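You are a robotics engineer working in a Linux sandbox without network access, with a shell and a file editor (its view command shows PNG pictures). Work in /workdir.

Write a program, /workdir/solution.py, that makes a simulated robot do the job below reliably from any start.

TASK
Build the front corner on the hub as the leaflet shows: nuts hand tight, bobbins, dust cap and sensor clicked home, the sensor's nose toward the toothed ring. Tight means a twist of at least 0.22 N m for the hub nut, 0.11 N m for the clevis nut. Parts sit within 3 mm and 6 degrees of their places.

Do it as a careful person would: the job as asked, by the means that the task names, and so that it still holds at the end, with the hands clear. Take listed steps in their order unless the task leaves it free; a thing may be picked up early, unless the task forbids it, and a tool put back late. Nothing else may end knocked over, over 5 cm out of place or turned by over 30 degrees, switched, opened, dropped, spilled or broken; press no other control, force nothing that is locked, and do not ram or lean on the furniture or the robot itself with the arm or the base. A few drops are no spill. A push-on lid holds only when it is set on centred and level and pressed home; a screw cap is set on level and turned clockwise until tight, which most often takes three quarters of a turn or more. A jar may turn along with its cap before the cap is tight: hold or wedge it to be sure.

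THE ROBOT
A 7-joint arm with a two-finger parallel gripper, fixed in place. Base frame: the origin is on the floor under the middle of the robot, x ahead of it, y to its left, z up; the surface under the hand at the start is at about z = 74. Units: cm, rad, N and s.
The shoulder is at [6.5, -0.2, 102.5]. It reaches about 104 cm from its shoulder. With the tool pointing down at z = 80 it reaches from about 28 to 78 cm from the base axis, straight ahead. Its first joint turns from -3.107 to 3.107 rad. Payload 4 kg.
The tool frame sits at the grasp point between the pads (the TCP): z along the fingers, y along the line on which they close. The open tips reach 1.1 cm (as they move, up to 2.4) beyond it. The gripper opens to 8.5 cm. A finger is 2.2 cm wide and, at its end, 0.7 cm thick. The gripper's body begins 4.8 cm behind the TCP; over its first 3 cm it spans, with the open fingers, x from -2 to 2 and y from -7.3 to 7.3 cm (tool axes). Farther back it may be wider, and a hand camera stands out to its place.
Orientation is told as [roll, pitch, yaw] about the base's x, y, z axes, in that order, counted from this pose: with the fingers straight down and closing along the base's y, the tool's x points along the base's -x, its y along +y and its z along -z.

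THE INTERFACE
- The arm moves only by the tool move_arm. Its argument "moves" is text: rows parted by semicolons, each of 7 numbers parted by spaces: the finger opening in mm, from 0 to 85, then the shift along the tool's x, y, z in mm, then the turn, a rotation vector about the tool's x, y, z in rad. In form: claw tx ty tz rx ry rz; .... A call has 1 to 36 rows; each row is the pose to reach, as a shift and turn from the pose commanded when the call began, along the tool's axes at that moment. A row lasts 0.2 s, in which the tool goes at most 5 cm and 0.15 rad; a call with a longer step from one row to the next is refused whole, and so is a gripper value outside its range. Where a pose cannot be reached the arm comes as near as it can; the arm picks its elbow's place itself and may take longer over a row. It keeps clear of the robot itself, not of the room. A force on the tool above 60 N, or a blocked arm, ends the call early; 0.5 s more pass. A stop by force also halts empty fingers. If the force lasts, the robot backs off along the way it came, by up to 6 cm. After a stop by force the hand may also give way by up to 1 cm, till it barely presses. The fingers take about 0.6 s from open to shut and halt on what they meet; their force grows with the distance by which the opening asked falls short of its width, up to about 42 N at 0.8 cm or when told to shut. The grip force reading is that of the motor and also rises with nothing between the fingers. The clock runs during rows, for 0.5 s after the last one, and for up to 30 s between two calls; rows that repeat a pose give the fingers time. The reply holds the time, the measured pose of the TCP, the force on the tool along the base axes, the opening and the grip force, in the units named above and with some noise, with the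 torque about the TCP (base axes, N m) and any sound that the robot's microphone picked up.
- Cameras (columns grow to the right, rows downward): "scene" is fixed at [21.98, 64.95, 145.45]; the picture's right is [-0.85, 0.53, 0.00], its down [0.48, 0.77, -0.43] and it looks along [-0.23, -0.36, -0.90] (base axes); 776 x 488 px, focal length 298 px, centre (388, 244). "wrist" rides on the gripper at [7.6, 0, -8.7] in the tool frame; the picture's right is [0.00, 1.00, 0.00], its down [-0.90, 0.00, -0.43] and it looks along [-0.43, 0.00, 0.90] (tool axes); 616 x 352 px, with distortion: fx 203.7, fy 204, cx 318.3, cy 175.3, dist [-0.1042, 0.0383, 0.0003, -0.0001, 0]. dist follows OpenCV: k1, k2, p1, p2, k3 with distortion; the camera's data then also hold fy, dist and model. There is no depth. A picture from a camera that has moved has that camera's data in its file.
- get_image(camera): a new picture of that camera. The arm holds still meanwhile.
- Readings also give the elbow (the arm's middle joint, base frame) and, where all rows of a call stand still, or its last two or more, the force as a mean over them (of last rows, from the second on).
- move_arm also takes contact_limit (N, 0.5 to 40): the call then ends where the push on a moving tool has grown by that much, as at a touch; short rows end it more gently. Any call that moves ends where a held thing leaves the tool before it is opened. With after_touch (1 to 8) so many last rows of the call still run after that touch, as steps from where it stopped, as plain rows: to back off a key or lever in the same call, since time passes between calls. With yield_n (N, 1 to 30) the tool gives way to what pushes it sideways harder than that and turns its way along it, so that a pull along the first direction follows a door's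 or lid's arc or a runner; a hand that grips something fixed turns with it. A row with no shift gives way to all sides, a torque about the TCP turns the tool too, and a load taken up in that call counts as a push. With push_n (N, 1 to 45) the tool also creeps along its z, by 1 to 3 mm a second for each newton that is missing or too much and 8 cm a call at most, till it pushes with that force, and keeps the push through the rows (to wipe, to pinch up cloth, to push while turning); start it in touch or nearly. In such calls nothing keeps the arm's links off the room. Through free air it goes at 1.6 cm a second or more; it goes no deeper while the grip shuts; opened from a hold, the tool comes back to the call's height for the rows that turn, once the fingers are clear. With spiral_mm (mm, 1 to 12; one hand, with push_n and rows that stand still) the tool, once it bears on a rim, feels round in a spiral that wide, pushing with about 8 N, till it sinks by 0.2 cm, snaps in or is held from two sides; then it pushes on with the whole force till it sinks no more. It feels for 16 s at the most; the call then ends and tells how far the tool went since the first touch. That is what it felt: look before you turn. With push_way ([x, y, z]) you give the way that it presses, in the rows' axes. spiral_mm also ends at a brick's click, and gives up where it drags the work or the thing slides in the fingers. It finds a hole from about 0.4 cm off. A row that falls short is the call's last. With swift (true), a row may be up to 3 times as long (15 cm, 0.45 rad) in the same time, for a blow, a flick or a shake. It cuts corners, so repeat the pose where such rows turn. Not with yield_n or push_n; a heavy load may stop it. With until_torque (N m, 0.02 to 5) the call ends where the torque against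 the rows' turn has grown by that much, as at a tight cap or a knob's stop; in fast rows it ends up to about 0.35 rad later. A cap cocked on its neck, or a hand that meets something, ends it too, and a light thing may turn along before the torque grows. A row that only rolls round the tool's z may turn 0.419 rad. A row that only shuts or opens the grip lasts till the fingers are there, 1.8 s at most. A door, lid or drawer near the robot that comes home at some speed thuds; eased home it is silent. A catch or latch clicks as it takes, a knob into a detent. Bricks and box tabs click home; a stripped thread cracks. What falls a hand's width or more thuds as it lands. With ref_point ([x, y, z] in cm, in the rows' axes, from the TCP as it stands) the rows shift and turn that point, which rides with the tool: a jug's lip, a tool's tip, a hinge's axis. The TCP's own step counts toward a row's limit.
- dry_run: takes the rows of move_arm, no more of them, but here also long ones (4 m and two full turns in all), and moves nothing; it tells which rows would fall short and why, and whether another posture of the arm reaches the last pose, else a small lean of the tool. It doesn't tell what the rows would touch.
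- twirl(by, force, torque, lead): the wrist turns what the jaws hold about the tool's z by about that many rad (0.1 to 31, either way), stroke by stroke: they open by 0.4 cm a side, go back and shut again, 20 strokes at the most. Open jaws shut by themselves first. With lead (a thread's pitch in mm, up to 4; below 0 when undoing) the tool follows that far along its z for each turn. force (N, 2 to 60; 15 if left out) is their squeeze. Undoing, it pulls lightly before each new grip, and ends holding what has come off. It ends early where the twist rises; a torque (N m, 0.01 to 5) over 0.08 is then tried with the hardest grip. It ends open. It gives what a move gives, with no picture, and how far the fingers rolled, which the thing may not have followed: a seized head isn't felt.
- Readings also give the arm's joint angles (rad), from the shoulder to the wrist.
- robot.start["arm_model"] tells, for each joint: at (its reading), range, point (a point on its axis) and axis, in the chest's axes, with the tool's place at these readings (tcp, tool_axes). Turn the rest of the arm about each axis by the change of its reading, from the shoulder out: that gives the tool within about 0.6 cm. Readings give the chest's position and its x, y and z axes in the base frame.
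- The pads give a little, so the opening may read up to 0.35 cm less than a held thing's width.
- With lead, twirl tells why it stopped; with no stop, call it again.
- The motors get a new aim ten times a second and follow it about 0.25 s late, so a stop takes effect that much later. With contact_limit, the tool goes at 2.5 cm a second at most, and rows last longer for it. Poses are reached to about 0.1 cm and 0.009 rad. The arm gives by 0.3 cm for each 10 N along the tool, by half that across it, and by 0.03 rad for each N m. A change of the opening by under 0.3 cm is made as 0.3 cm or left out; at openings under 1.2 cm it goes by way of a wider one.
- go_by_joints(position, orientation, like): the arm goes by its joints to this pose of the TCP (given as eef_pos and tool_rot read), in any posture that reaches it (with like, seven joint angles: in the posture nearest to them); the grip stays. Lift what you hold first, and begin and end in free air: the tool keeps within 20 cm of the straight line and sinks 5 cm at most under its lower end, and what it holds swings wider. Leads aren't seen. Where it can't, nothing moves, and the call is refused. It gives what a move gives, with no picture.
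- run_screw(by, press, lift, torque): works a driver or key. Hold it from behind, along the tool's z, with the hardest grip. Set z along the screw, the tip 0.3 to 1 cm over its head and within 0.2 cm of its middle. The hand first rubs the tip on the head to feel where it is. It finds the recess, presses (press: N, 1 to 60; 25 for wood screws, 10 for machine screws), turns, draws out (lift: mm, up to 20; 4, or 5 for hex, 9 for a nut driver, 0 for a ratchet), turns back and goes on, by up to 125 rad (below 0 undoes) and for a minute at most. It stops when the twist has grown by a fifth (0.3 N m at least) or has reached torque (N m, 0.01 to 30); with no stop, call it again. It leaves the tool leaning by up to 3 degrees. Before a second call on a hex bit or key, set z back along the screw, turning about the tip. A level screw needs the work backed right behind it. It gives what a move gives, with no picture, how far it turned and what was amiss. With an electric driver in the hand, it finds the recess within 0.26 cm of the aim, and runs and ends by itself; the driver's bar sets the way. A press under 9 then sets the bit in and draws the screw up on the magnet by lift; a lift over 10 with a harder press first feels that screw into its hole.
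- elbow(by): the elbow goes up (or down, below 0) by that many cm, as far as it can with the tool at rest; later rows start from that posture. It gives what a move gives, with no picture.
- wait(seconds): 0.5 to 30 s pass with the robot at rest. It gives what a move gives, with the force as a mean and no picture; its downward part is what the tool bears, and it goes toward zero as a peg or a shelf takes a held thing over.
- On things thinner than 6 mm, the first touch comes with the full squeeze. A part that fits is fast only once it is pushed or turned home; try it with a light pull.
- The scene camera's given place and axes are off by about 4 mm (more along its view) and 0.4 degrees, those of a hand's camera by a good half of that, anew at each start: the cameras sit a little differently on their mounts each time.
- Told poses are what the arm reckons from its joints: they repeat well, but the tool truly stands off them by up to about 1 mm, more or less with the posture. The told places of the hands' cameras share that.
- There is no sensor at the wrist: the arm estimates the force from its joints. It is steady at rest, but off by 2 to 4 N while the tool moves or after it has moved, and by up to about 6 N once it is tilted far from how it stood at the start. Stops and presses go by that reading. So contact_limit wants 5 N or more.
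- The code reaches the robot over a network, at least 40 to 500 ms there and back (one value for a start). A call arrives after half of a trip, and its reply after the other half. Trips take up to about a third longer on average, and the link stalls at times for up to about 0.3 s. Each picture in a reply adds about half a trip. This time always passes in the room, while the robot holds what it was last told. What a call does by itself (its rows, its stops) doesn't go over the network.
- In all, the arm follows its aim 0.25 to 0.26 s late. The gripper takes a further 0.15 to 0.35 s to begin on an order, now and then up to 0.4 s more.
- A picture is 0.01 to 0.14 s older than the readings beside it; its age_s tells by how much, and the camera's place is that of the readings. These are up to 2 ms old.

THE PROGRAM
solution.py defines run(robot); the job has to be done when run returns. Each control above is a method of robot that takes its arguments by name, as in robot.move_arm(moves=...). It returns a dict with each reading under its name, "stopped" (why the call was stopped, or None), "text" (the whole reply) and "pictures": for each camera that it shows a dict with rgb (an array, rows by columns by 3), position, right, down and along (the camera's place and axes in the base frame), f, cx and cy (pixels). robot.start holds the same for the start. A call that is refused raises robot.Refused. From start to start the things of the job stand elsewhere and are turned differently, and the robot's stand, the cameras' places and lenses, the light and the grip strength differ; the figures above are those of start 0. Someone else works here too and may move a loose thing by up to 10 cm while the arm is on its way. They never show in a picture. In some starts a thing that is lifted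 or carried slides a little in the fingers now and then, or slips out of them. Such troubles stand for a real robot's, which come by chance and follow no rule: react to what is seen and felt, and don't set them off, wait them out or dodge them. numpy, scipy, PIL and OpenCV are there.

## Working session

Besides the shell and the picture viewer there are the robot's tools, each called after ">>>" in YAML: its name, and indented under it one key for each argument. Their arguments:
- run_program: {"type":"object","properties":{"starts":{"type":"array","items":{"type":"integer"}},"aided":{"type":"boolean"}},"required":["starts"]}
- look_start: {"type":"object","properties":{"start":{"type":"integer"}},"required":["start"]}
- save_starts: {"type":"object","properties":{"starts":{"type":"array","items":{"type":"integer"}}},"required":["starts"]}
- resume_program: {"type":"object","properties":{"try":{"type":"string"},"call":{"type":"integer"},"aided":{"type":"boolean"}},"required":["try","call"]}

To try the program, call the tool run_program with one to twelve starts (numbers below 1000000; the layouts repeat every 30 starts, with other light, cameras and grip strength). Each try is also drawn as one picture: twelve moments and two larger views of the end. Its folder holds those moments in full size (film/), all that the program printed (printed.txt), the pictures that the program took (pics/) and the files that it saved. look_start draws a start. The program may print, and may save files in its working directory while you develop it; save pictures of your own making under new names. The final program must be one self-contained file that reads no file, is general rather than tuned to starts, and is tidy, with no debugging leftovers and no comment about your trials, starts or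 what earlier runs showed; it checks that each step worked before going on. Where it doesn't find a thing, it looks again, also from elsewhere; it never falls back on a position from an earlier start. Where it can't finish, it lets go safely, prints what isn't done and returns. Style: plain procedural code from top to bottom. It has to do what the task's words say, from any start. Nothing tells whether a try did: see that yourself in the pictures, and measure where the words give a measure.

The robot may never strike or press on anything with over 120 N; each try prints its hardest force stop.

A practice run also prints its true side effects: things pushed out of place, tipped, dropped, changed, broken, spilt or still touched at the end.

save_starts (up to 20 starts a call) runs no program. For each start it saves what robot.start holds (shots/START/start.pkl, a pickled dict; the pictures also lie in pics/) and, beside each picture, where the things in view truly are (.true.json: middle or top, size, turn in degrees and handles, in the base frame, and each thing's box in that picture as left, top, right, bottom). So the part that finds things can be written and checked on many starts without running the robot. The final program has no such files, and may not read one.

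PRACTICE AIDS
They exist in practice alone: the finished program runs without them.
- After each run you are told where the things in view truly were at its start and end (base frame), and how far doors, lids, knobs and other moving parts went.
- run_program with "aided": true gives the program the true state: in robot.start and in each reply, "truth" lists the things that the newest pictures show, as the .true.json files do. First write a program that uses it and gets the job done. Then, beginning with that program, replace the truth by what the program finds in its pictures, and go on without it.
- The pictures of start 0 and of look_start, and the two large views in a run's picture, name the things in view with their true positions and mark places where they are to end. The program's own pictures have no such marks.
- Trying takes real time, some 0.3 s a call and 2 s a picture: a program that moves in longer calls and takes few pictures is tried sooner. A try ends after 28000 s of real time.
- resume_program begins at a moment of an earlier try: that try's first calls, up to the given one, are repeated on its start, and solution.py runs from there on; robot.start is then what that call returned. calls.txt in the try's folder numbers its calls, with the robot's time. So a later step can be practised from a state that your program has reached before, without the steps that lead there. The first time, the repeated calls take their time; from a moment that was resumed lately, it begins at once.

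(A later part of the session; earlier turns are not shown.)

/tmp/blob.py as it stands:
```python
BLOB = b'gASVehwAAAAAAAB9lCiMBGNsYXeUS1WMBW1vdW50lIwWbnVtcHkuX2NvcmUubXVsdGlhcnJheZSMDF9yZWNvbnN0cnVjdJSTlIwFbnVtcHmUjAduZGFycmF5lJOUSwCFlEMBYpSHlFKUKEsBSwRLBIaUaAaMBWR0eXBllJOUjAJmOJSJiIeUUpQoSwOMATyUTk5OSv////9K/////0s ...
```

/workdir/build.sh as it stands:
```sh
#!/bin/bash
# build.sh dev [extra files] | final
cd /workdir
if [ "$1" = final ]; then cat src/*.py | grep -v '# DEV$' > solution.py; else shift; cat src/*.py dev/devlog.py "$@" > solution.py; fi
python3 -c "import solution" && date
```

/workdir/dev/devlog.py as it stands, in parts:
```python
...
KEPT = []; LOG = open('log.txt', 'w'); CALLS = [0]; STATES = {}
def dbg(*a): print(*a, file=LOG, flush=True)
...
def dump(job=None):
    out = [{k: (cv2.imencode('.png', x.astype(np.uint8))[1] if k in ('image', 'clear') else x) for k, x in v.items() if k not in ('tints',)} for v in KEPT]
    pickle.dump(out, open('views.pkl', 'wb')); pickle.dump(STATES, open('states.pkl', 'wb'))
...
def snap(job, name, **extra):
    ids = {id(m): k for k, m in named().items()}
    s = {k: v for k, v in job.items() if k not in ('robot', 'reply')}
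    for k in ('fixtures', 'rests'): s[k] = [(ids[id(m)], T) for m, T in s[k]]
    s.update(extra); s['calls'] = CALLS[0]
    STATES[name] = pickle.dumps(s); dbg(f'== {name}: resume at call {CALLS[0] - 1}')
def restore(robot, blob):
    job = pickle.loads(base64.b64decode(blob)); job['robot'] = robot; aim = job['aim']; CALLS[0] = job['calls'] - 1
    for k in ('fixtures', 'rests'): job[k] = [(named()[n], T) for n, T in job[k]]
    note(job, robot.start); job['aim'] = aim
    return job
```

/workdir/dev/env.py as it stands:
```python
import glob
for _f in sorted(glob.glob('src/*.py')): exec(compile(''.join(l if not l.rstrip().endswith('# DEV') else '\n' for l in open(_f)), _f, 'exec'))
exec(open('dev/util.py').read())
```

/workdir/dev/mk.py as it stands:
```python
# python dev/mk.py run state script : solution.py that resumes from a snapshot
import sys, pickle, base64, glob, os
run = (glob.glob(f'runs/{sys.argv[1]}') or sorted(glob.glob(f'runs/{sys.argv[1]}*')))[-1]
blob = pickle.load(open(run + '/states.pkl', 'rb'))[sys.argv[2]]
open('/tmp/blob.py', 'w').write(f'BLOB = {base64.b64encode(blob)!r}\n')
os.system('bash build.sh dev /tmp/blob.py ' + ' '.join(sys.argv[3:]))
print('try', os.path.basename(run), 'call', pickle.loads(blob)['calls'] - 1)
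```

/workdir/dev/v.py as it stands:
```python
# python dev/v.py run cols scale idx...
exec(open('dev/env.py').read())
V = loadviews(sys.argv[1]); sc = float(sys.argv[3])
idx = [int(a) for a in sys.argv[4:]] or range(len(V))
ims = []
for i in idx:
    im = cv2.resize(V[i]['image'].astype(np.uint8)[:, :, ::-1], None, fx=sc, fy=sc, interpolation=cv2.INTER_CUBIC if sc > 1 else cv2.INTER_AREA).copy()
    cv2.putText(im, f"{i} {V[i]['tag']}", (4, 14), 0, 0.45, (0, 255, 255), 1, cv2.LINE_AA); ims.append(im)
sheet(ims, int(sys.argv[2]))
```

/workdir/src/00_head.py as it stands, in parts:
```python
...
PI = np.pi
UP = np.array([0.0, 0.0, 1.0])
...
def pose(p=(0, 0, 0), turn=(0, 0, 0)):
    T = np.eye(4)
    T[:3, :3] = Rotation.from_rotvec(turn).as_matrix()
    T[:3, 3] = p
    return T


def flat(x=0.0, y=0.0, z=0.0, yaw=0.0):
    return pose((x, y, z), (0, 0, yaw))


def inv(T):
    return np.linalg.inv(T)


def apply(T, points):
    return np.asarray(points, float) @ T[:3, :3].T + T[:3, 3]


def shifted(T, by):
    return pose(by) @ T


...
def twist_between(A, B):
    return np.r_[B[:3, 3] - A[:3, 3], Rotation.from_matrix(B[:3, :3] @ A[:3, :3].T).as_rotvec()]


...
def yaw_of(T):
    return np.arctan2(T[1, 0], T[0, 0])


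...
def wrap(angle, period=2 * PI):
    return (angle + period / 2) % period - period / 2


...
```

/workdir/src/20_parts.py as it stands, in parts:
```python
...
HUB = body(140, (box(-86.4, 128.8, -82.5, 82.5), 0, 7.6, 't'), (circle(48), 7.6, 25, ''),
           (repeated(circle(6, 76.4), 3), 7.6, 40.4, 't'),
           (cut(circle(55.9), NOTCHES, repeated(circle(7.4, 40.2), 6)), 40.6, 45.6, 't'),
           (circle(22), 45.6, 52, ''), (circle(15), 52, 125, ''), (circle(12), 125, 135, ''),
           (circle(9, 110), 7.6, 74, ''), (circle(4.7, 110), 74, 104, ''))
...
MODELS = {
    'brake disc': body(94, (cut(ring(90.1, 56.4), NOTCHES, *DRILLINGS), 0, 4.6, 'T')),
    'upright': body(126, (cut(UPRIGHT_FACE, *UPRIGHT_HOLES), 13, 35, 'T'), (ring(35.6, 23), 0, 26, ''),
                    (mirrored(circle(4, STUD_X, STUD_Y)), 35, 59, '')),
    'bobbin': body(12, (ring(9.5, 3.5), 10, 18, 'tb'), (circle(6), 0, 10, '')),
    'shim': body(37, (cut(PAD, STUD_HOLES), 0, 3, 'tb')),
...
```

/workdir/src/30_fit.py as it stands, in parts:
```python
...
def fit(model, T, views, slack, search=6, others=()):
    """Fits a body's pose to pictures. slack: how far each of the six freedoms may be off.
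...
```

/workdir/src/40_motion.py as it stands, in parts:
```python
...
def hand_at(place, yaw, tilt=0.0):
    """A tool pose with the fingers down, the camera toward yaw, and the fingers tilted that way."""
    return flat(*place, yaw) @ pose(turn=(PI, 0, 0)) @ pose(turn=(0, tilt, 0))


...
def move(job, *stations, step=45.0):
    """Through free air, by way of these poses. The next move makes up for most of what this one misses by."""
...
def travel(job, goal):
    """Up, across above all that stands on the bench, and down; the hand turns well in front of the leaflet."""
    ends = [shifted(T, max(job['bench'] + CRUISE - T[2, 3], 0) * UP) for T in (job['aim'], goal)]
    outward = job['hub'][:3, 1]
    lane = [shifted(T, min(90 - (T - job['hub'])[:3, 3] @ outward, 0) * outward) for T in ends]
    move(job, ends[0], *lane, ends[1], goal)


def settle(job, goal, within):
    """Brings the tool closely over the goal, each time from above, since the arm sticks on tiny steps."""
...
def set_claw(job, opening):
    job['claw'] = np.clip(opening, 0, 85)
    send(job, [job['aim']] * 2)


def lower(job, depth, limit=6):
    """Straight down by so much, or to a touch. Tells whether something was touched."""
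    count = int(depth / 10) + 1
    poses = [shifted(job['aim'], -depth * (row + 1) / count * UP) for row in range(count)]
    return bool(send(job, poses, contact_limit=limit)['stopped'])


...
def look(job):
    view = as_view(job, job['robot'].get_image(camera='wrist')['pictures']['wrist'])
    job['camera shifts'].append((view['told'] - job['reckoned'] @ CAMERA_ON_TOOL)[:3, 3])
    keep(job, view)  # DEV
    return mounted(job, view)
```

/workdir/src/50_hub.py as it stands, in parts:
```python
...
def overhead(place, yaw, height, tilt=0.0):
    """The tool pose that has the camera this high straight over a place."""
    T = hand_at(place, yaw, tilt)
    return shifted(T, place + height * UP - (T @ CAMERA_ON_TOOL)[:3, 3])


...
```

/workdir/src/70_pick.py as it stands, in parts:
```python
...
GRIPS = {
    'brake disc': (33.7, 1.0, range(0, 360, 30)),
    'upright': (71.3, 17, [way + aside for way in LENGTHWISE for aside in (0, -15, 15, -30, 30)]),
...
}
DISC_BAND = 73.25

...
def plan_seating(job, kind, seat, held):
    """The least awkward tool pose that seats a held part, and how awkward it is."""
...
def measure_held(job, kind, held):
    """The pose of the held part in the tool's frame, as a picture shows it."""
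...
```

```bash
cd /workdir && ./L 011; python3 dev/v.py 011 3 1
```

```text
runs/011_start0
  #23 t=43 restore p=-280.0,49.1,219.2 w=-0.56 F=-0.2,0.5,1.1 M=-0.39,0.05,-0.01 o=85.2 g=0 q3=0.5 taken
tips -13 [30, 210]
  #24 t=48 move<travel p=-318.4,11.4,81.7 w=-0.21 F=-1.3,0.6,-0.0 M=-0.13,-0.06,-0.00 o=50.1 g=0 q3=0.3 
    close brake disc [(0.71, array([ 0.24,  0.31,  0.25,  0.  , -0.  , -0.  ]))]
  #26 t=50 move<take p=-318.9,12.2,51.1 w=-0.21 F=-0.6,0.3,-0.7 M=-0.18,0.06,-0.08 o=50.1 g=0 q3=0.3 
  #27 t=51 move<take p=-318.9,12.0,37.0 w=-0.21 F=-0.6,0.2,0.4 M=-0.04,0.01,-0.00 o=50.1 g=0 q3=0.3 
  #28 t=53 move<take p=-319.3,12.3,30.7 w=-0.21 F=-0.9,0.8,4.5 M=0.01,-0.11,0.02 o=50.4 g=1 q3=0.3 
    miss [-0.04  0.74  3.93  3.95 -6.21 -0.57]
  #29 t=55 set_claw<take p=-317.9,13.4,31.6 w=-0.21 F=1.7,-0.3,5.2 M=-0.08,-0.06,0.01 o=34.5 g=42 q3=0.3 
  #31 t=57 move<take p=-319.3,11.7,52.6 w=-0.21 F=-0.3,-0.6,-7.5 M=-0.31,0.58,-0.15 o=34.5 g=42 q3=0.3 
  #32 t=60 move p=-319.3,11.7,77.2 w=-0.21 F=-1.3,0.6,-6.3 M=-0.37,0.30,-0.03 o=34.5 g=42 q3=0.3 
    0.9278846153846154 [ 0.32 -0.5  -0.29 -1.17  5.24  1.16] [-0.72 73.25 15.8 ]
== lifted-13: resume at call 33
  #34 t=63 move p=-319.6,11.8,31.3 w=-0.21 F=-1.3,-0.2,0.9 M=-0.12,0.33,0.02 o=34.5 g=42 q3=0.3 
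  #35 t=65 set_claw p=-319.1,11.7,31.6 w=-0.21 F=-0.1,0.3,-0.5 M=-0.07,0.21,0.03 o=50.1 g=0 q3=0.3 
  #36 t=66 move p=-318.8,12.3,78.3 w=-0.21 F=-0.7,0.4,-0.6 M=-0.08,0.07,-0.04 o=50.1 g=0 q3=0.3 
tips -8 [30, 210]
  #37 t=70 move<travel p=-318.5,10.9,86.4 w=-0.21 F=-0.8,0.1,0.3 M=-0.16,-0.02,-0.11 o=50.1 g=0 q3=0.3 
    close brake disc [(0.71, array([-0.68, -0.25,  0.2 , -0.  , -0.  ,  0.  ]))]
  #39 t=71 move<take p=-319.3,11.3,56.5 w=-0.21 F=-0.3,-0.4,-0.2 M=-0.08,0.05,0.05 o=50.1 g=0 q3=0.3 
  #40 t=73 move<take p=-319.0,10.7,42.4 w=-0.20 F=-0.3,0.6,0.3 M=-0.18,0.08,0.16 o=50.1 g=0 q3=0.3 
  #41 t=75 move<take p=-319.3,11.0,31.7 w=-0.20 F=-0.1,0.3,-0.0 M=-0.11,0.13,0.05 o=50.1 g=0 q3=0.3 
    miss [-0.16  0.25 -0.26 -2.69  4.75  4.64]
  #42 t=76 set_claw<take p=-319.1,11.0,32.1 w=-0.21 F=-0.1,0.8,-0.2 M=-0.11,0.10,0.12 o=34.5 g=42 q3=0.3 
  #44 t=78 move<take p=-319.4,11.1,56.3 w=-0.21 F=0.5,-0.1,-6.5 M=-0.13,0.47,-0.07 o=34.5 g=42 q3=0.3 
  #45 t=80 move p=-319.8,11.2,81.5 w=-0.21 F=-0.2,-0.1,-7.3 M=-0.20,0.35,-0.08 o=34.5 g=42 q3=0.3 
    0.9409888357256778 [ 0.15 -0.48  0.31  1.74  0.55  2.51] [-0.36 73.25 15.97]
== lifted-8: resume at call 46
  #47 t=84 move p=-318.9,10.6,32.8 w=-0.21 F=-0.6,-0.6,-4.9 M=-0.15,0.41,0.11 o=34.5 g=42 q3=0.3 
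  #48 t=85 set_claw p=-318.9,10.6,32.9 w=-0.21 F=-0.9,-0.5,-0.9 M=-0.08,0.01,0.07 o=50.1 g=0 q3=0.3 
  #49 t=86 move p=-318.5,10.5,83.0 w=-0.21 F=-0.4,-0.7,-1.0 M=-0.09,0.09,-0.04 o=50.1 g=0 q3=0.3 
tips -4 [30, 210]
  #50 t=90 move<travel p=-319.1,10.8,91.5 w=-0.21 F=-0.8,0.8,-0.3 M=-0.20,-0.01,0.10 o=50.1 g=0 q3=0.3 
    close brake disc [(0.75, array([-0.19,  0.36, -0.28, -0.  , -0.  , -0.  ]))]
  #52 t=91 move<take p=-319.8,11.1,60.1 w=-0.21 F=-0.2,0.4,0.5 M=-0.12,0.06,-0.00 o=50.1 g=0 q3=0.3 
  #53 t=93 move<take p=-319.5,11.3,45.6 w=-0.21 F=0.2,0.8,1.2 M=-0.23,0.07,-0.01 o=50.1 g=0 q3=0.3 
  #54 t=94 move<take p=-319.2,11.6,36.1 w=-0.21 F=0.5,-0.2,0.2 M=-0.03,0.28,0.03 o=50.1 g=0 q3=0.3 
    miss [0.46 0.1  0.42 2.37 3.98 1.35]
  #55 t=96 set_claw<take p=-319.1,11.5,36.1 w=-0.21 F=0.4,-0.1,0.8 M=-0.04,0.06,0.06 o=34.5 g=42 q3=0.3 
  #57 t=98 move<take p=-319.2,12.2,60.5 w=-0.21 F=-0.8,-0.8,-7.0 M=-0.13,0.28,-0.14 o=34.5 g=42 q3=0.3 
  #58 t=100 move p=-319.3,12.0,85.4 w=-0.21 F=-1.0,0.4,-7.6 M=-0.44,0.37,-0.07 o=34.5 g=42 q3=0.3 
    0.934375 [ 0.03 -0.49 -0.08  2.62  1.83  0.83] [-0.28 73.25 19.6 ]
== lifted-4: resume at call 59
  #60 t=104 move p=-319.7,12.0,36.2 w=-0.21 F=-0.0,-0.3,-6.2 M=-0.27,0.47,-0.03 o=34.5 g=42 q3=0.2 
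  #61 t=105 set_claw p=-319.4,12.1,36.8 w=-0.21 F=0.1,-0.1,-1.3 M=-0.09,0.12,-0.02 o=50.1 g=0 q3=0.2 
  #62 t=106 move p=-319.2,11.0,86.4 w=-0.21 F=-0.7,1.8,-0.7 M=-0.21,0.03,-0.00 o=50.1 g=0 q3=0.2 
tips -1.5 [30, 210]
  #63 t=110 move<travel p=-319.6,11.4,93.4 w=-0.21 F=-0.0,-0.1,-0.4 M=-0.01,0.06,0.10 o=50.1 g=0 q3=0.3 
    close brake disc [(0.77, array([ 0.34,  0.98,  0.24, -0.  , -0.  , -0.  ]))]
  #65 t=111 move<take p=-319.8,12.2,63.5 w=-0.21 F=-0.8,-0.4,0.3 M=0.01,-0.02,0.18 o=50.1 g=0 q3=0.3 
  #66 t=113 move<take p=-319.9,12.3,48.1 w=-0.21 F=-0.4,-0.2,2.7 M=-0.06,0.13,0.16 o=50.1 g=0 q3=0.3 
  #67 t=114 move<take p=-320.2,12.6,38.4 w=-0.22 F=-0.6,-0.5,2.1 M=-0.15,0.04,0.04 o=50.1 g=0 q3=0.3 
    miss [ 0.06  0.36 -0.02 -2.52 -0.58 -6.36]
  #68 t=116 set_claw<take p=-320.1,12.7,38.7 w=-0.22 F=-0.8,-0.4,1.8 M=-0.09,-0.01,0.08 o=34.5 g=42 q3=0.3 
  #70 t=118 move<take p=-320.8,12.7,63.6 w=-0.22 F=-0.4,-0.1,-6.0 M=-0.23,0.31,0.16 o=34.5 g=42 q3=0.3 
  #71 t=120 move p=-320.8,12.8,88.5 w=-0.22 F=0.6,-0.7,-6.9 M=-0.20,0.64,-0.00 o=34.5 g=42 q3=0.3 
    0.9491525423728814 [ 0.04 -0.51  0.09  0.06 -0.68  1.42] [ 0.1  73.25 22.4 ]
== lifted-1.5: resume at call 72
  #73 t=123 move p=-320.4,12.7,39.6 w=-0.22 F=-0.9,-0.4,-4.5 M=-0.27,0.28,0.07 o=34.5 g=42 q3=0.3 
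  #74 t=125 set_claw p=-320.5,12.7,39.8 w=-0.22 F=-0.7,-0.4,-0.5 M=-0.13,-0.07,0.02 o=50.1 g=0 q3=0.3 
  #75 t=126 move p=-319.6,12.9,89.5 w=-0.22 F=0.1,-0.9,-1.1 M=0.08,0.01,-0.06 o=50.1 g=0 q3=0.3 
```

```bash
cd /workdir && sed -i "s/DISC_BAND = 73.25/DISC_BAND = 72.75/; s/'brake disc': (33.7, 1.0, range(0, 360, 30))/'brake disc': (34.5, -1.5, ON_FLATS)/" src/70_pick.py && cat > dev/e8.py <<'EOF'
def run(robot):
    job = restore(robot, BLOB); held = job['held']; K = 'brake disc'
    try:
        seat = job['hub'] @ flat(z=40.6)
        tool = plan_seating(job, K, seat, held)[1]
        travel(job, shifted(tool, 120 * UP))
        held = measure_held(job, K, held)
        tool = plan_seating(job, K, seat, held)[1]
        move(job, shifted(tool, 110 * UP), shifted(tool, 40 * UP))
        held = measure_held(job, K, held)
        snap(job, 'hover', held=held)
        tool = plan_seating(job, K, seat, held)[1]
        dbg('seated tool', apply(inv(job['hub']), tool[:3, 3]))
        lower(job, 40)
        held = measure_held(job, K, held)
        v = KEPT[-1]; D = v['tool'] @ held
        H, q = fit(HUB, job['hub'], [v], (1, 1, .5, 0, 0, .01), 2.5, [(MODELS[K], D)]); v['fits'].append(('hub', H))
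        dbg('hub refit', q, twist_between(job['hub'], H) * [1, 1, 1, 1e3, 1e3, 1e3], 'disc', (inv(H) @ D)[:3, 3], wrap(yaw_of(inv(H) @ D), PI / 3) * 1e3)
    finally:
        dump()
EOF
python3 dev/mk.py 011 lifted-1.5 dev/e8.py; cp view/a.jpg view/b.jpg; python3 dev/v.py 011 2 1.4 0 11
```

```text
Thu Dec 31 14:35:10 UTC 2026
try 011_start0 call 72
```

View /workdir/view/a.jpg

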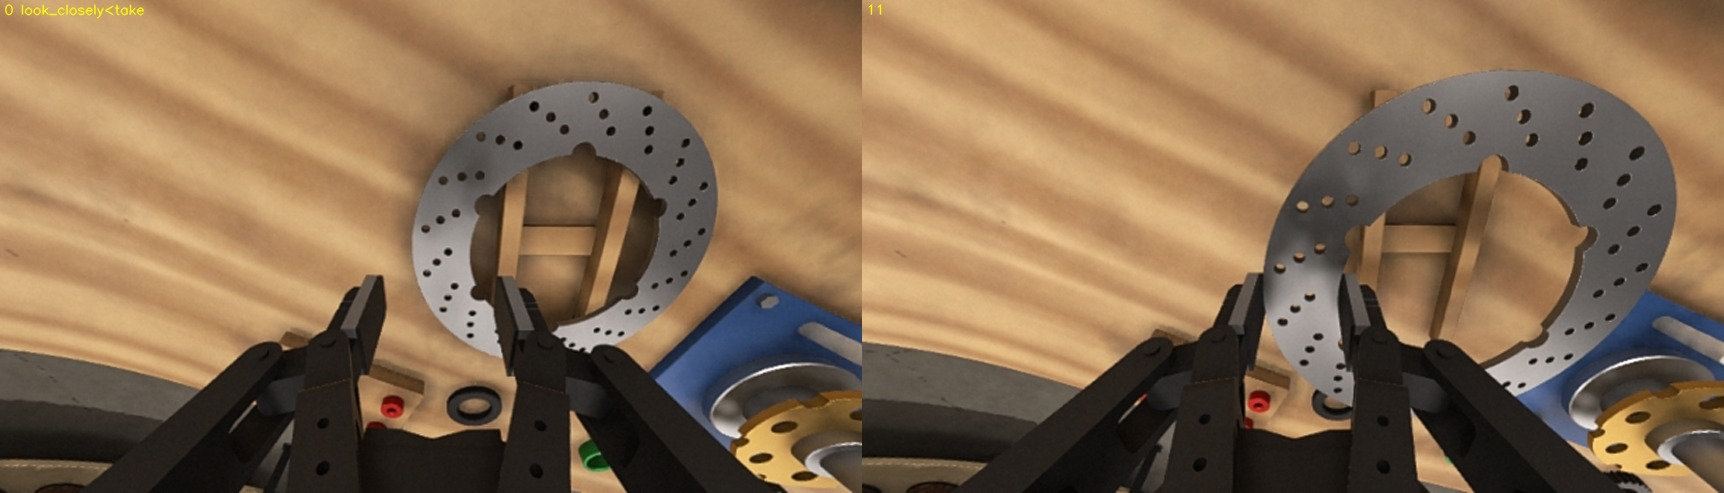

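>>> resume_program:
  try: "011_start0"
  call: 72

```text
start 0: the program ran to its end; ended at 127 s after 6 calls; force stops 0; side effects: none; picture: runs/012_start0/film.png
truly, at the start (base frame, cm): floating brake disc middle [22.6, 65.4, 75.8], turned -20.0 degrees; seal ring middle [12.8, 51.4, 74.4], turned -176.0 degrees; wheel bearing middle [29.4, 29.7, 74.6], turned -55.0 degrees; bearing spacer middle [22.8, 39.1, 74.7], turned 105.0 degrees; front upright middle [75.8, 32.1, 76.9], turned -79.0 degrees; wheel bearing middle [54.4, 48.0, 74.6], turned -110.0 degrees; toothed speed ring middle [38.9, 24.8, 74.5], turned -76.0 degrees; camber shim middle [68.6, 19.1, 75.3], turned 21.0 degrees; ball joint clevis middle [49.6, 12.0, 74.6], turned 87.0 degrees; drive bobbin middle [-2.0, 58.9, 75.4], turned -47.0 degrees; drive bobbin middle [0.9, 55.9, 75.4], turned -47.0 degrees; drive bobbin middle [3.8, 52.8, 75.4], turned -47.0 degrees; drive bobbin middle [1.1, 61.8, 75.4], turned -47.0 degrees; drive bobbin middle [4.0, 58.7, 75.4], turned -47.0 degrees; drive bobbin middle [6.8, 55.7, 75.4], turned -47.0 degrees; hub nut middle [43.1, 17.3, 74.6], turned -36.0 degrees
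truly, at the end (base frame, cm): floating brake disc middle [38.3, 44.3, 78.8], turned -46.0 degrees; seal ring middle [12.8, 51.4, 74.4], turned -176.0 degrees; wheel bearing middle [29.4, 29.7, 74.6], turned -55.0 degrees; bearing spacer middle [22.8, 39.1, 74.7], turned 105.0 degrees; front upright middle [75.8, 32.1, 76.9], turned -79.0 degrees; wheel bearing middle [54.4, 48.0, 74.6], turned -110.0 degrees; toothed speed ring middle [38.9, 24.8, 74.5], turned -76.0 degrees; camber shim middle [68.6, 19.1, 75.3], turned 21.0 degrees; ball joint clevis middle [49.6, 12.0, 74.6], turned 87.0 degrees; drive bobbin middle [-2.0, 58.9, 75.4], turned -47.0 degrees; drive bobbin middle [0.9, 55.9, 75.4], turned -47.0 degrees; drive bobbin middle [3.8, 52.8, 75.4], turned -47.0 degrees; drive bobbin middle [1.1, 61.8, 75.4], turned -47.0 degrees; drive bobbin middle [4.0, 58.7, 75.4], turned -47.0 degrees; drive bobbin middle [6.8, 55.7, 75.4], turned -47.0 degrees; hub nut middle [43.1, 17.3, 74.6], turned -36.0 degrees
```

```bash
cd /workdir && ./L 012
```

```text
runs/012_start0
  #72 t=120 restore p=-320.8,12.7,88.0 w=-0.22 F=0.5,-0.6,-6.9 M=-0.21,0.65,-0.00 o=34.5 g=42 q3=0.3 taken
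  #73 t=124 move<travel p=-72.2,0.7,183.5 w=-0.30 F=-0.1,0.2,-6.2 M=-0.12,0.45,0.05 o=34.5 g=42 q3=0.4 
    held brake disc 0.91 [-0.    0.02 -0.01  0.17 -0.83  0.35] [ 0.14 72.76 22.48]
  #75 t=126 move p=-72.7,0.7,102.8 w=-0.30 F=0.4,-0.8,-5.4 M=0.08,0.45,-0.09 o=34.5 g=42 q3=0.3 
    held brake disc 0.9 [ 0.01  0.03 -0.01  0.68 -0.74  0.24] [ 0.14 72.79 22.47]
== hover: resume at call 76
seated tool [-72.84   0.15  62.9 ]
  #77 t=127 lower p=-72.5,1.2,88.3 w=-0.30 F=-0.2,-0.1,-1.1 M=-0.20,0.05,0.03 o=0.0 g=34 q3=0.4 stopped in row 3: the held thing left the tool; the commanded pose is now the measured one
    held brake disc 0.12 [  0.28   0.16  -0.15  15.52 -18.73   8.88] [ 0.42 72.94 22.32]
hub refit 0.7677725118483413 [-0.15 -0.43  0.66 -0.   -0.   -1.21] disc [ 0.16  1.74 65.13] -3.679827467807484
```

```bash
cd /workdir && cat > dev/e9.py <<'EOF'
def run(robot):
    job = restore(robot, BLOB); H = job['hub']; out = yaw_of(H) + PI / 2
    try:
        travel(job, hand_at(apply(H, (0, 0, 200)), out))
        for claw, spots in ((34.5, [(-77, 0), (-73, 0), (-69, 0), (-64, 0), (-72, 12), (-68, 24)]), (19, [(0, 56), (0, -56), (0, 45), (0, -45), (-28, 48), (-40, 40)]), (50, [(0, 0)]), (71, [(0, 0)]), (38, [(0, 0)])):
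            job['claw'] = claw
            for u, v in spots:
                move(job, shifted(job['aim'], (H[2, 3] + 170 - job['aim'][2, 3]) * UP), hand_at(apply(H, (u, v, 170)), out), hand_at(apply(H, (u, v, 125)), out))
                hit = lower(job, 62, 5)
                dbg('RES', claw, u, v, hit, apply(inv(H), job['tool'][:3, 3]), job['opening'], H[:3, :3].T @ job['reply']['wrist_force'])
    finally:
        dump()
EOF
python3 dev/mk.py 010 stock dev/e9.py
```

```text
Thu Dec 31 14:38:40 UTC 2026
try 010_start0 call 23
```

>>> resume_program:
  try: "010_start0"
  call: 23

```text
start 0: the program ran to its end; ended at 129 s after 31 calls; force stops 0; side effects: none; picture: runs/013_start0/film.png
truly, at the start (base frame, cm): floating brake disc middle [22.6, 65.4, 75.8], turned -20.0 degrees; seal ring middle [12.8, 51.4, 74.4], turned -176.0 degrees; wheel bearing middle [29.4, 29.7, 74.6], turned -55.0 degrees; bearing spacer middle [22.8, 39.1, 74.7], turned 105.0 degrees; front upright middle [75.8, 32.1, 76.9], turned -79.0 degrees; wheel bearing middle [54.4, 48.0, 74.6], turned -110.0 degrees; toothed speed ring middle [38.9, 24.8, 74.5], turned -76.0 degrees; camber shim middle [68.6, 19.1, 75.3], turned 21.0 degrees; ball joint clevis middle [49.6, 12.0, 74.6], turned 87.0 degrees; drive bobbin middle [-2.0, 58.9, 75.4], turned -47.0 degrees; drive bobbin middle [0.9, 55.9, 75.4], turned -47.0 degrees; drive bobbin middle [3.8, 52.8, 75.4], turned -47.0 degrees; drive bobbin middle [1.1, 61.8, 75.4], turned -47.0 degrees; drive bobbin middle [4.0, 58.7, 75.4], turned -47.0 degrees; drive bobbin middle [6.8, 55.7, 75.4], turned -47.0 degrees; hub nut middle [43.1, 17.3, 74.6], turned -36.0 degrees
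truly, at the end (base frame, cm): floating brake disc middle [22.6, 65.4, 75.8], turned -20.0 degrees; seal ring middle [12.8, 51.4, 74.4], turned -176.0 degrees; wheel bearing middle [29.4, 29.7, 74.6], turned -55.0 degrees; bearing spacer middle [22.8, 39.1, 74.7], turned 105.0 degrees; front upright middle [75.8, 32.1, 76.9], turned -79.0 degrees; wheel bearing middle [54.4, 48.0, 74.6], turned -110.0 degrees; toothed speed ring middle [38.9, 24.8, 74.5], turned -76.0 degrees; camber shim middle [68.6, 19.1, 75.3], turned 21.0 degrees; ball joint clevis middle [49.6, 12.0, 74.6], turned 87.0 degrees; drive bobbin middle [-2.0, 58.9, 75.4], turned -47.0 degrees; drive bobbin middle [0.9, 55.9, 75.4], turned -47.0 degrees; drive bobbin middle [3.8, 52.8, 75.4], turned -47.0 degrees; drive bobbin middle [1.1, 61.8, 75.4], turned -47.0 degrees; drive bobbin middle [4.0, 58.7, 75.4], turned -47.0 degrees; drive bobbin middle [6.8, 55.7, 75.4], turned -47.0 degrees; hub nut middle [43.1, 17.3, 74.6], turned -36.0 degrees
```

```bash
cd /workdir && ./L 013 | grep RES; ls runs/012_start0/film
```

```text
RES 34.5 -77 0 True [-77.47  -0.03  69.56] 33.9 [-0.92  0.21  1.  ]
RES 34.5 -73 0 True [-74.01   0.61  69.96] 33.9 [-2.26  0.99  0.5 ]
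RES 34.5 -69 0 True [-70.4   -0.46  78.36] 33.9 [-2.05  0.92  0.3 ]
RES 34.5 -64 0 True [-64.46  -0.18  92.16] 33.9 [-0.78  0.78 -0.2 ]
RES 34.5 -72 12 True [-73.36  12.41  69.75] 33.9 [-0.78  0.64  1.4 ]
RES 34.5 -68 24 True [-68.24  24.14  69.95] 33.9 [ 0.35 -0.64  1.4 ]
RES 19 0 56 True [-0.55 55.45 70.85] 19.2 [-0.71 -0.56  1.1 ]
RES 19 0 -56 True [ -0.33 -55.58  70.86] 19.2 [-0.92  0.35  1.  ]
RES 19 0 45 True [-0.35 45.2  71.15] 19.2 [ 0.64 -0.5   2.1 ]
RES 19 0 -45 True [  0.18 -45.19  71.16] 19.2 [-0.64  0.5   1.1 ]
RES 19 -28 48 True [-28.23  47.91  70.85] 19.2 [ 0.42 -0.42  1.5 ]
RES 19 -40 40 True [-39.35  40.08  71.16] 19.2 [-0.35 -0.35  1.  ]
RES 50 0 0 True [-0.05  0.75 85.57] 50.099999999999994 [ 0.49 -1.06  1.6 ]
RES 71 0 0 True [ 0.23  0.04 85.57] 71.10000000000001 [ 0.28 -0.99  1.  ]
RES 38 0 0 True [ 0.23 -0.38 85.57] 38.1 [-0.57 -0.42  0.6 ]
00_43s.png
01_48s.png
02_55s.png
03_70s.png
04_76s.png
05_84s.png
06_90s.png
07_96s.png
08_104s.png
09_116s.png
10_124s.png
11_127s.png
```

```bash
cd /workdir; python3 dev/mk.py 011 lifted-4 dev/e8.py
```

```text
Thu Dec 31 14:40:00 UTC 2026
try 011_start0 call 59
```

>>> resume_program:
  try: "011_start0"
  call: 59

```text
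start 0: the program ran to its end; ended at 109 s after 6 calls; force stops 0; side effects: fc disc is still touched; picture: runs/014_start0/film.png
truly, at the start (base frame, cm): floating brake disc middle [22.6, 65.4, 75.8], turned -20.0 degrees; seal ring middle [12.8, 51.4, 74.4], turned -176.0 degrees; wheel bearing middle [29.4, 29.7, 74.6], turned -55.0 degrees; bearing spacer middle [22.8, 39.1, 74.7], turned 105.0 degrees; front upright middle [75.8, 32.1, 76.9], turned -79.0 degrees; wheel bearing middle [54.4, 48.0, 74.6], turned -110.0 degrees; toothed speed ring middle [38.9, 24.8, 74.5], turned -76.0 degrees; camber shim middle [68.6, 19.1, 75.3], turned 21.0 degrees; ball joint clevis middle [49.6, 12.0, 74.6], turned 87.0 degrees; drive bobbin middle [-2.0, 58.9, 75.4], turned -47.0 degrees; drive bobbin middle [0.9, 55.9, 75.4], turned -47.0 degrees; drive bobbin middle [3.8, 52.8, 75.4], turned -47.0 degrees; drive bobbin middle [1.1, 61.8, 75.4], turned -47.0 degrees; drive bobbin middle [4.0, 58.7, 75.4], turned -47.0 degrees; drive bobbin middle [6.8, 55.7, 75.4], turned -47.0 degrees; hub nut middle [43.1, 17.3, 74.6], turned -36.0 degrees
truly, at the end (base frame, cm): floating brake disc middle [37.4, 44.5, 79.2], turned -45.0 degrees; seal ring middle [12.8, 51.4, 74.4], turned -176.0 degrees; wheel bearing middle [29.4, 29.7, 74.6], turned -55.0 degrees; bearing spacer middle [22.8, 39.1, 74.7], turned 105.0 degrees; front upright middle [75.8, 32.1, 76.9], turned -79.0 degrees; wheel bearing middle [54.4, 48.0, 74.6], turned -110.0 degrees; toothed speed ring middle [38.9, 24.8, 74.5], turned -76.0 degrees; camber shim middle [68.6, 19.1, 75.3], turned 21.0 degrees; ball joint clevis middle [49.6, 12.0, 74.6], turned 87.0 degrees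; drive bobbin middle [-2.0, 58.9, 75.4], turned -47.0 degrees; drive bobbin middle [0.9, 55.9, 75.4], turned -47.0 degrees; drive bobbin middle [3.8, 52.8, 75.4], turned -47.0 degrees; drive bobbin middle [1.1, 61.8, 75.4], turned -47.0 degrees; drive bobbin middle [4.0, 58.7, 75.4], turned -47.0 degrees; drive bobbin middle [6.8, 55.7, 75.4], turned -47.0 degrees; hub nut middle [43.1, 17.3, 74.6], turned -36.0 degrees
```

```bash
cd /workdir && ./L 014
```

```text
runs/014_start0
  #59 t=100 restore p=-320.0,12.2,85.5 w=-0.21 F=-1.1,0.8,-7.6 M=-0.52,0.38,-0.07 o=34.5 g=42 q3=0.3 taken
  #60 t=104 move<travel p=-73.6,0.7,182.4 w=-0.30 F=0.5,-0.1,-6.3 M=-0.03,0.57,-0.02 o=34.5 g=42 q3=0.3 
    held brake disc 0.91 [-0.12  0.02  0.93  8.   13.72 -0.13] [-0.37 72.78 20.44]
  #62 t=106 move p=-72.5,0.7,100.0 w=-0.30 F=-0.6,1.0,-6.0 M=-0.18,0.46,0.02 o=34.5 g=42 q3=0.3 
    held brake disc 0.89 [ 0.02 -0.03  0.01  0.73  0.74 -0.18] [-0.35 72.76 20.45]
== hover: resume at call 63
seated tool [-72.89   0.52  60.55]
  #64 t=108 lower p=-73.4,-0.2,70.0 w=-0.30 F=-0.3,0.3,-3.9 M=-0.15,0.48,-0.00 o=34.5 g=42 q3=0.3 stopped in row 5: touch
    held brake disc 0.9 [ 0.01 -0.04  0.03  0.18  0.71 -0.05] [-0.34 72.72 20.48]
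hub refit 0.7839195979899497 [-0.   -0.3   0.8  -0.   -0.   -0.22] disc [-0.75 -0.3  49.49] -0.7466842485447378
```

```bash
cd /workdir && cat > dev/e10.py <<'EOF'
def discfit(job, D):
    v = look(job); K = 'brake disc'
    D, q = fit(MODELS[K], D, [v], (3, 3, 3, .05, .05, .05), 6, [(HUB, job['hub'])])
    H, qh = fit(HUB, job['hub'], [v], (1, 1, .3, 0, 0, .01), 2.5, [(MODELS[K], D)]); v['fits'] += [(K, D), ('hub', H)]
    r = twist_between(pose(), inv(job['hub']) @ D @ flat(yaw=-yaw_of(inv(job['hub']) @ D)))
    dbg('RES hub', round(qh, 2), twist_between(pose(), inv(job['hub']) @ H) * [1, 1, 1, 1e3, 1e3, 1e3], 'disc', round(q, 2), r[:3], r[3:5] * 1e3, round(wrap(yaw_of(inv(job['hub']) @ D), PI / 3) * 1e3, 1))
    return D
def run(robot):
    job = restore(robot, BLOB); held = job['held']; K = 'brake disc'
    try:
        seat = job['hub'] @ flat(z=40.6)
        tool = plan_seating(job, K, seat, held)[1]
        tip = flat(z=held[2, 3])
        tool = tool @ tip @ pose(turn=(-0.02 * np.sign(held[1, 3]), 0, 0)) @ inv(tip)
        goal = shifted(tool, (job['bench'] + 71.5 - tool[2, 3]) * UP)
        settle(job, goal, 0.25)
        D = discfit(job, job['tool'] @ held)
        set_claw(job, 39)
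        D = discfit(job, shifted(D, -8 * UP))
        move(job, shifted(job['aim'], 5 * UP - 2 * job['hub'][:3, 0]), shifted(job['aim'], 40 * UP - 2 * job['hub'][:3, 0]), step=8)
        travel(job, overhead(job['hub'][:3, 3], yaw_of(job['hub']) + PI / 2, 265, 0.3))
        D = discfit(job, D)
        snap(job, 'disc', disc=D)
    finally:
        dump()
EOF
python3 dev/mk.py 014 hover dev/e10.py
```

```text
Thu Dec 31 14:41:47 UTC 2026
try 014_start0 call 63
```

>>> resume_program:
  try: "014_start0"
  call: 63

```text
start 0: the program ran to its end; ended at 121 s after 11 calls; force stops 0; side effects: none; picture: runs/015_start0/film.png
truly, at the start (base frame, cm): floating brake disc middle [22.6, 65.4, 75.8], turned -20.0 degrees; seal ring middle [12.8, 51.4, 74.4], turned -176.0 degrees; wheel bearing middle [29.4, 29.7, 74.6], turned -55.0 degrees; bearing spacer middle [22.8, 39.1, 74.7], turned 105.0 degrees; front upright middle [75.8, 32.1, 76.9], turned -79.0 degrees; wheel bearing middle [54.4, 48.0, 74.6], turned -110.0 degrees; toothed speed ring middle [38.9, 24.8, 74.5], turned -76.0 degrees; camber shim middle [68.6, 19.1, 75.3], turned 21.0 degrees; ball joint clevis middle [49.6, 12.0, 74.6], turned 87.0 degrees; drive bobbin middle [-2.0, 58.9, 75.4], turned -47.0 degrees; drive bobbin middle [0.9, 55.9, 75.4], turned -47.0 degrees; drive bobbin middle [3.8, 52.8, 75.4], turned -47.0 degrees; drive bobbin middle [1.1, 61.8, 75.4], turned -47.0 degrees; drive bobbin middle [4.0, 58.7, 75.4], turned -47.0 degrees; drive bobbin middle [6.8, 55.7, 75.4], turned -47.0 degrees; hub nut middle [43.1, 17.3, 74.6], turned -36.0 degrees
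truly, at the end (base frame, cm): floating brake disc middle [37.4, 44.6, 78.4], turned -45.0 degrees; seal ring middle [12.8, 51.4, 74.4], turned -176.0 degrees; wheel bearing middle [29.4, 29.7, 74.6], turned -55.0 degrees; bearing spacer middle [22.8, 39.1, 74.7], turned 105.0 degrees; front upright middle [75.8, 32.1, 76.9], turned -79.0 degrees; wheel bearing middle [54.4, 48.0, 74.6], turned -110.0 degrees; toothed speed ring middle [38.9, 24.8, 74.5], turned -76.0 degrees; camber shim middle [68.6, 19.1, 75.3], turned 21.0 degrees; ball joint clevis middle [49.6, 12.0, 74.6], turned 87.0 degrees; drive bobbin middle [-2.0, 58.9, 75.4], turned -47.0 degrees; drive bobbin middle [0.9, 55.9, 75.4], turned -47.0 degrees; drive bobbin middle [3.8, 52.8, 75.4], turned -47.0 degrees; drive bobbin middle [1.1, 61.8, 75.4], turned -47.0 degrees; drive bobbin middle [4.0, 58.7, 75.4], turned -47.0 degrees; drive bobbin middle [6.8, 55.7, 75.4], turned -47.0 degrees; hub nut middle [43.1, 17.3, 74.6], turned -36.0 degrees
```

```bash
cd /workdir && ./L 015; python3 dev/v.py 015 2 1.5 1 2
```

```text
runs/015_start0
  #63 t=106 restore p=-72.6,0.3,99.9 w=-0.30 F=-0.6,0.9,-6.0 M=-0.16,0.46,0.02 o=34.5 g=42 q3=0.3 taken
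  #64 t=109 move<settle p=-73.7,-0.2,71.6 w=-0.30 F=-0.7,0.7,-3.8 M=-0.19,0.35,0.06 o=34.5 g=42 q3=0.3 
    miss [-0.75 -0.24  0.15  1.13 -2.12  1.32]
  #65 t=110 move<settle p=-73.5,1.1,71.6 w=-0.29 F=-0.5,0.2,-5.6 M=-0.05,0.47,0.06 o=34.5 g=42 q3=0.3 
    miss [ 0.25  0.56  0.15 -0.29 -0.71  1.32]
  #66 t=111 move<settle p=-73.0,0.0,71.3 w=-0.29 F=-0.7,-0.1,-5.1 M=-0.09,0.42,0.12 o=34.5 g=42 q3=0.3 
    miss [-0.15 -0.54 -0.15  1.13 -2.12  1.32]
  #67 t=113 move<settle p=-73.5,0.7,71.9 w=-0.30 F=-0.4,0.2,-3.5 M=-0.12,0.50,0.11 o=34.5 g=42 q3=0.3 
    miss [ 0.05  0.26  0.45 -2.43  4.23 -0.71]
  #68 t=114 move<settle p=-73.2,0.9,71.4 w=-0.30 F=-0.6,-0.4,-3.9 M=-0.11,0.50,0.01 o=34.5 g=42 q3=0.3 
    miss [ 0.35  0.16 -0.05 -2.43  4.23 -0.71]
RES hub 0.77 [ 0.58 -0.56  0.46  0.   -0.   -0.35] disc 0.95 [ 0.17  0.35 52.77] [ -3.27 -19.21] 0.8
  #70 t=116 set_claw p=-72.9,0.7,71.9 w=-0.29 F=0.4,-0.8,-0.1 M=-0.06,0.08,-0.00 o=38.7 g=0 q3=0.3 
RES hub 0.81 [ 0.6  -0.6   0.89  0.   -0.   -0.78] disc 0.97 [-0.57 -0.42 42.7 ] [-0.99 -1.22] 2.0
  #72 t=118 move p=-75.4,0.5,111.6 w=-0.30 F=-0.6,-0.5,-0.4 M=-0.09,-0.01,0.01 o=39.3 g=0 q3=0.4 
  #73 t=121 move<travel p=0.9,-46.6,160.4 w=-0.19 F=-1.4,0.0,0.1 M=-0.17,-0.17,-0.06 o=38.7 g=0 q3=0.4 
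RES hub 0.96 [-0.19 -0.01 -0.07  0.   -0.    0.2 ] disc 0.97 [-0.98 -0.4  42.34] [-0.8  -4.33] 1.9
== disc: resume at call 74
```

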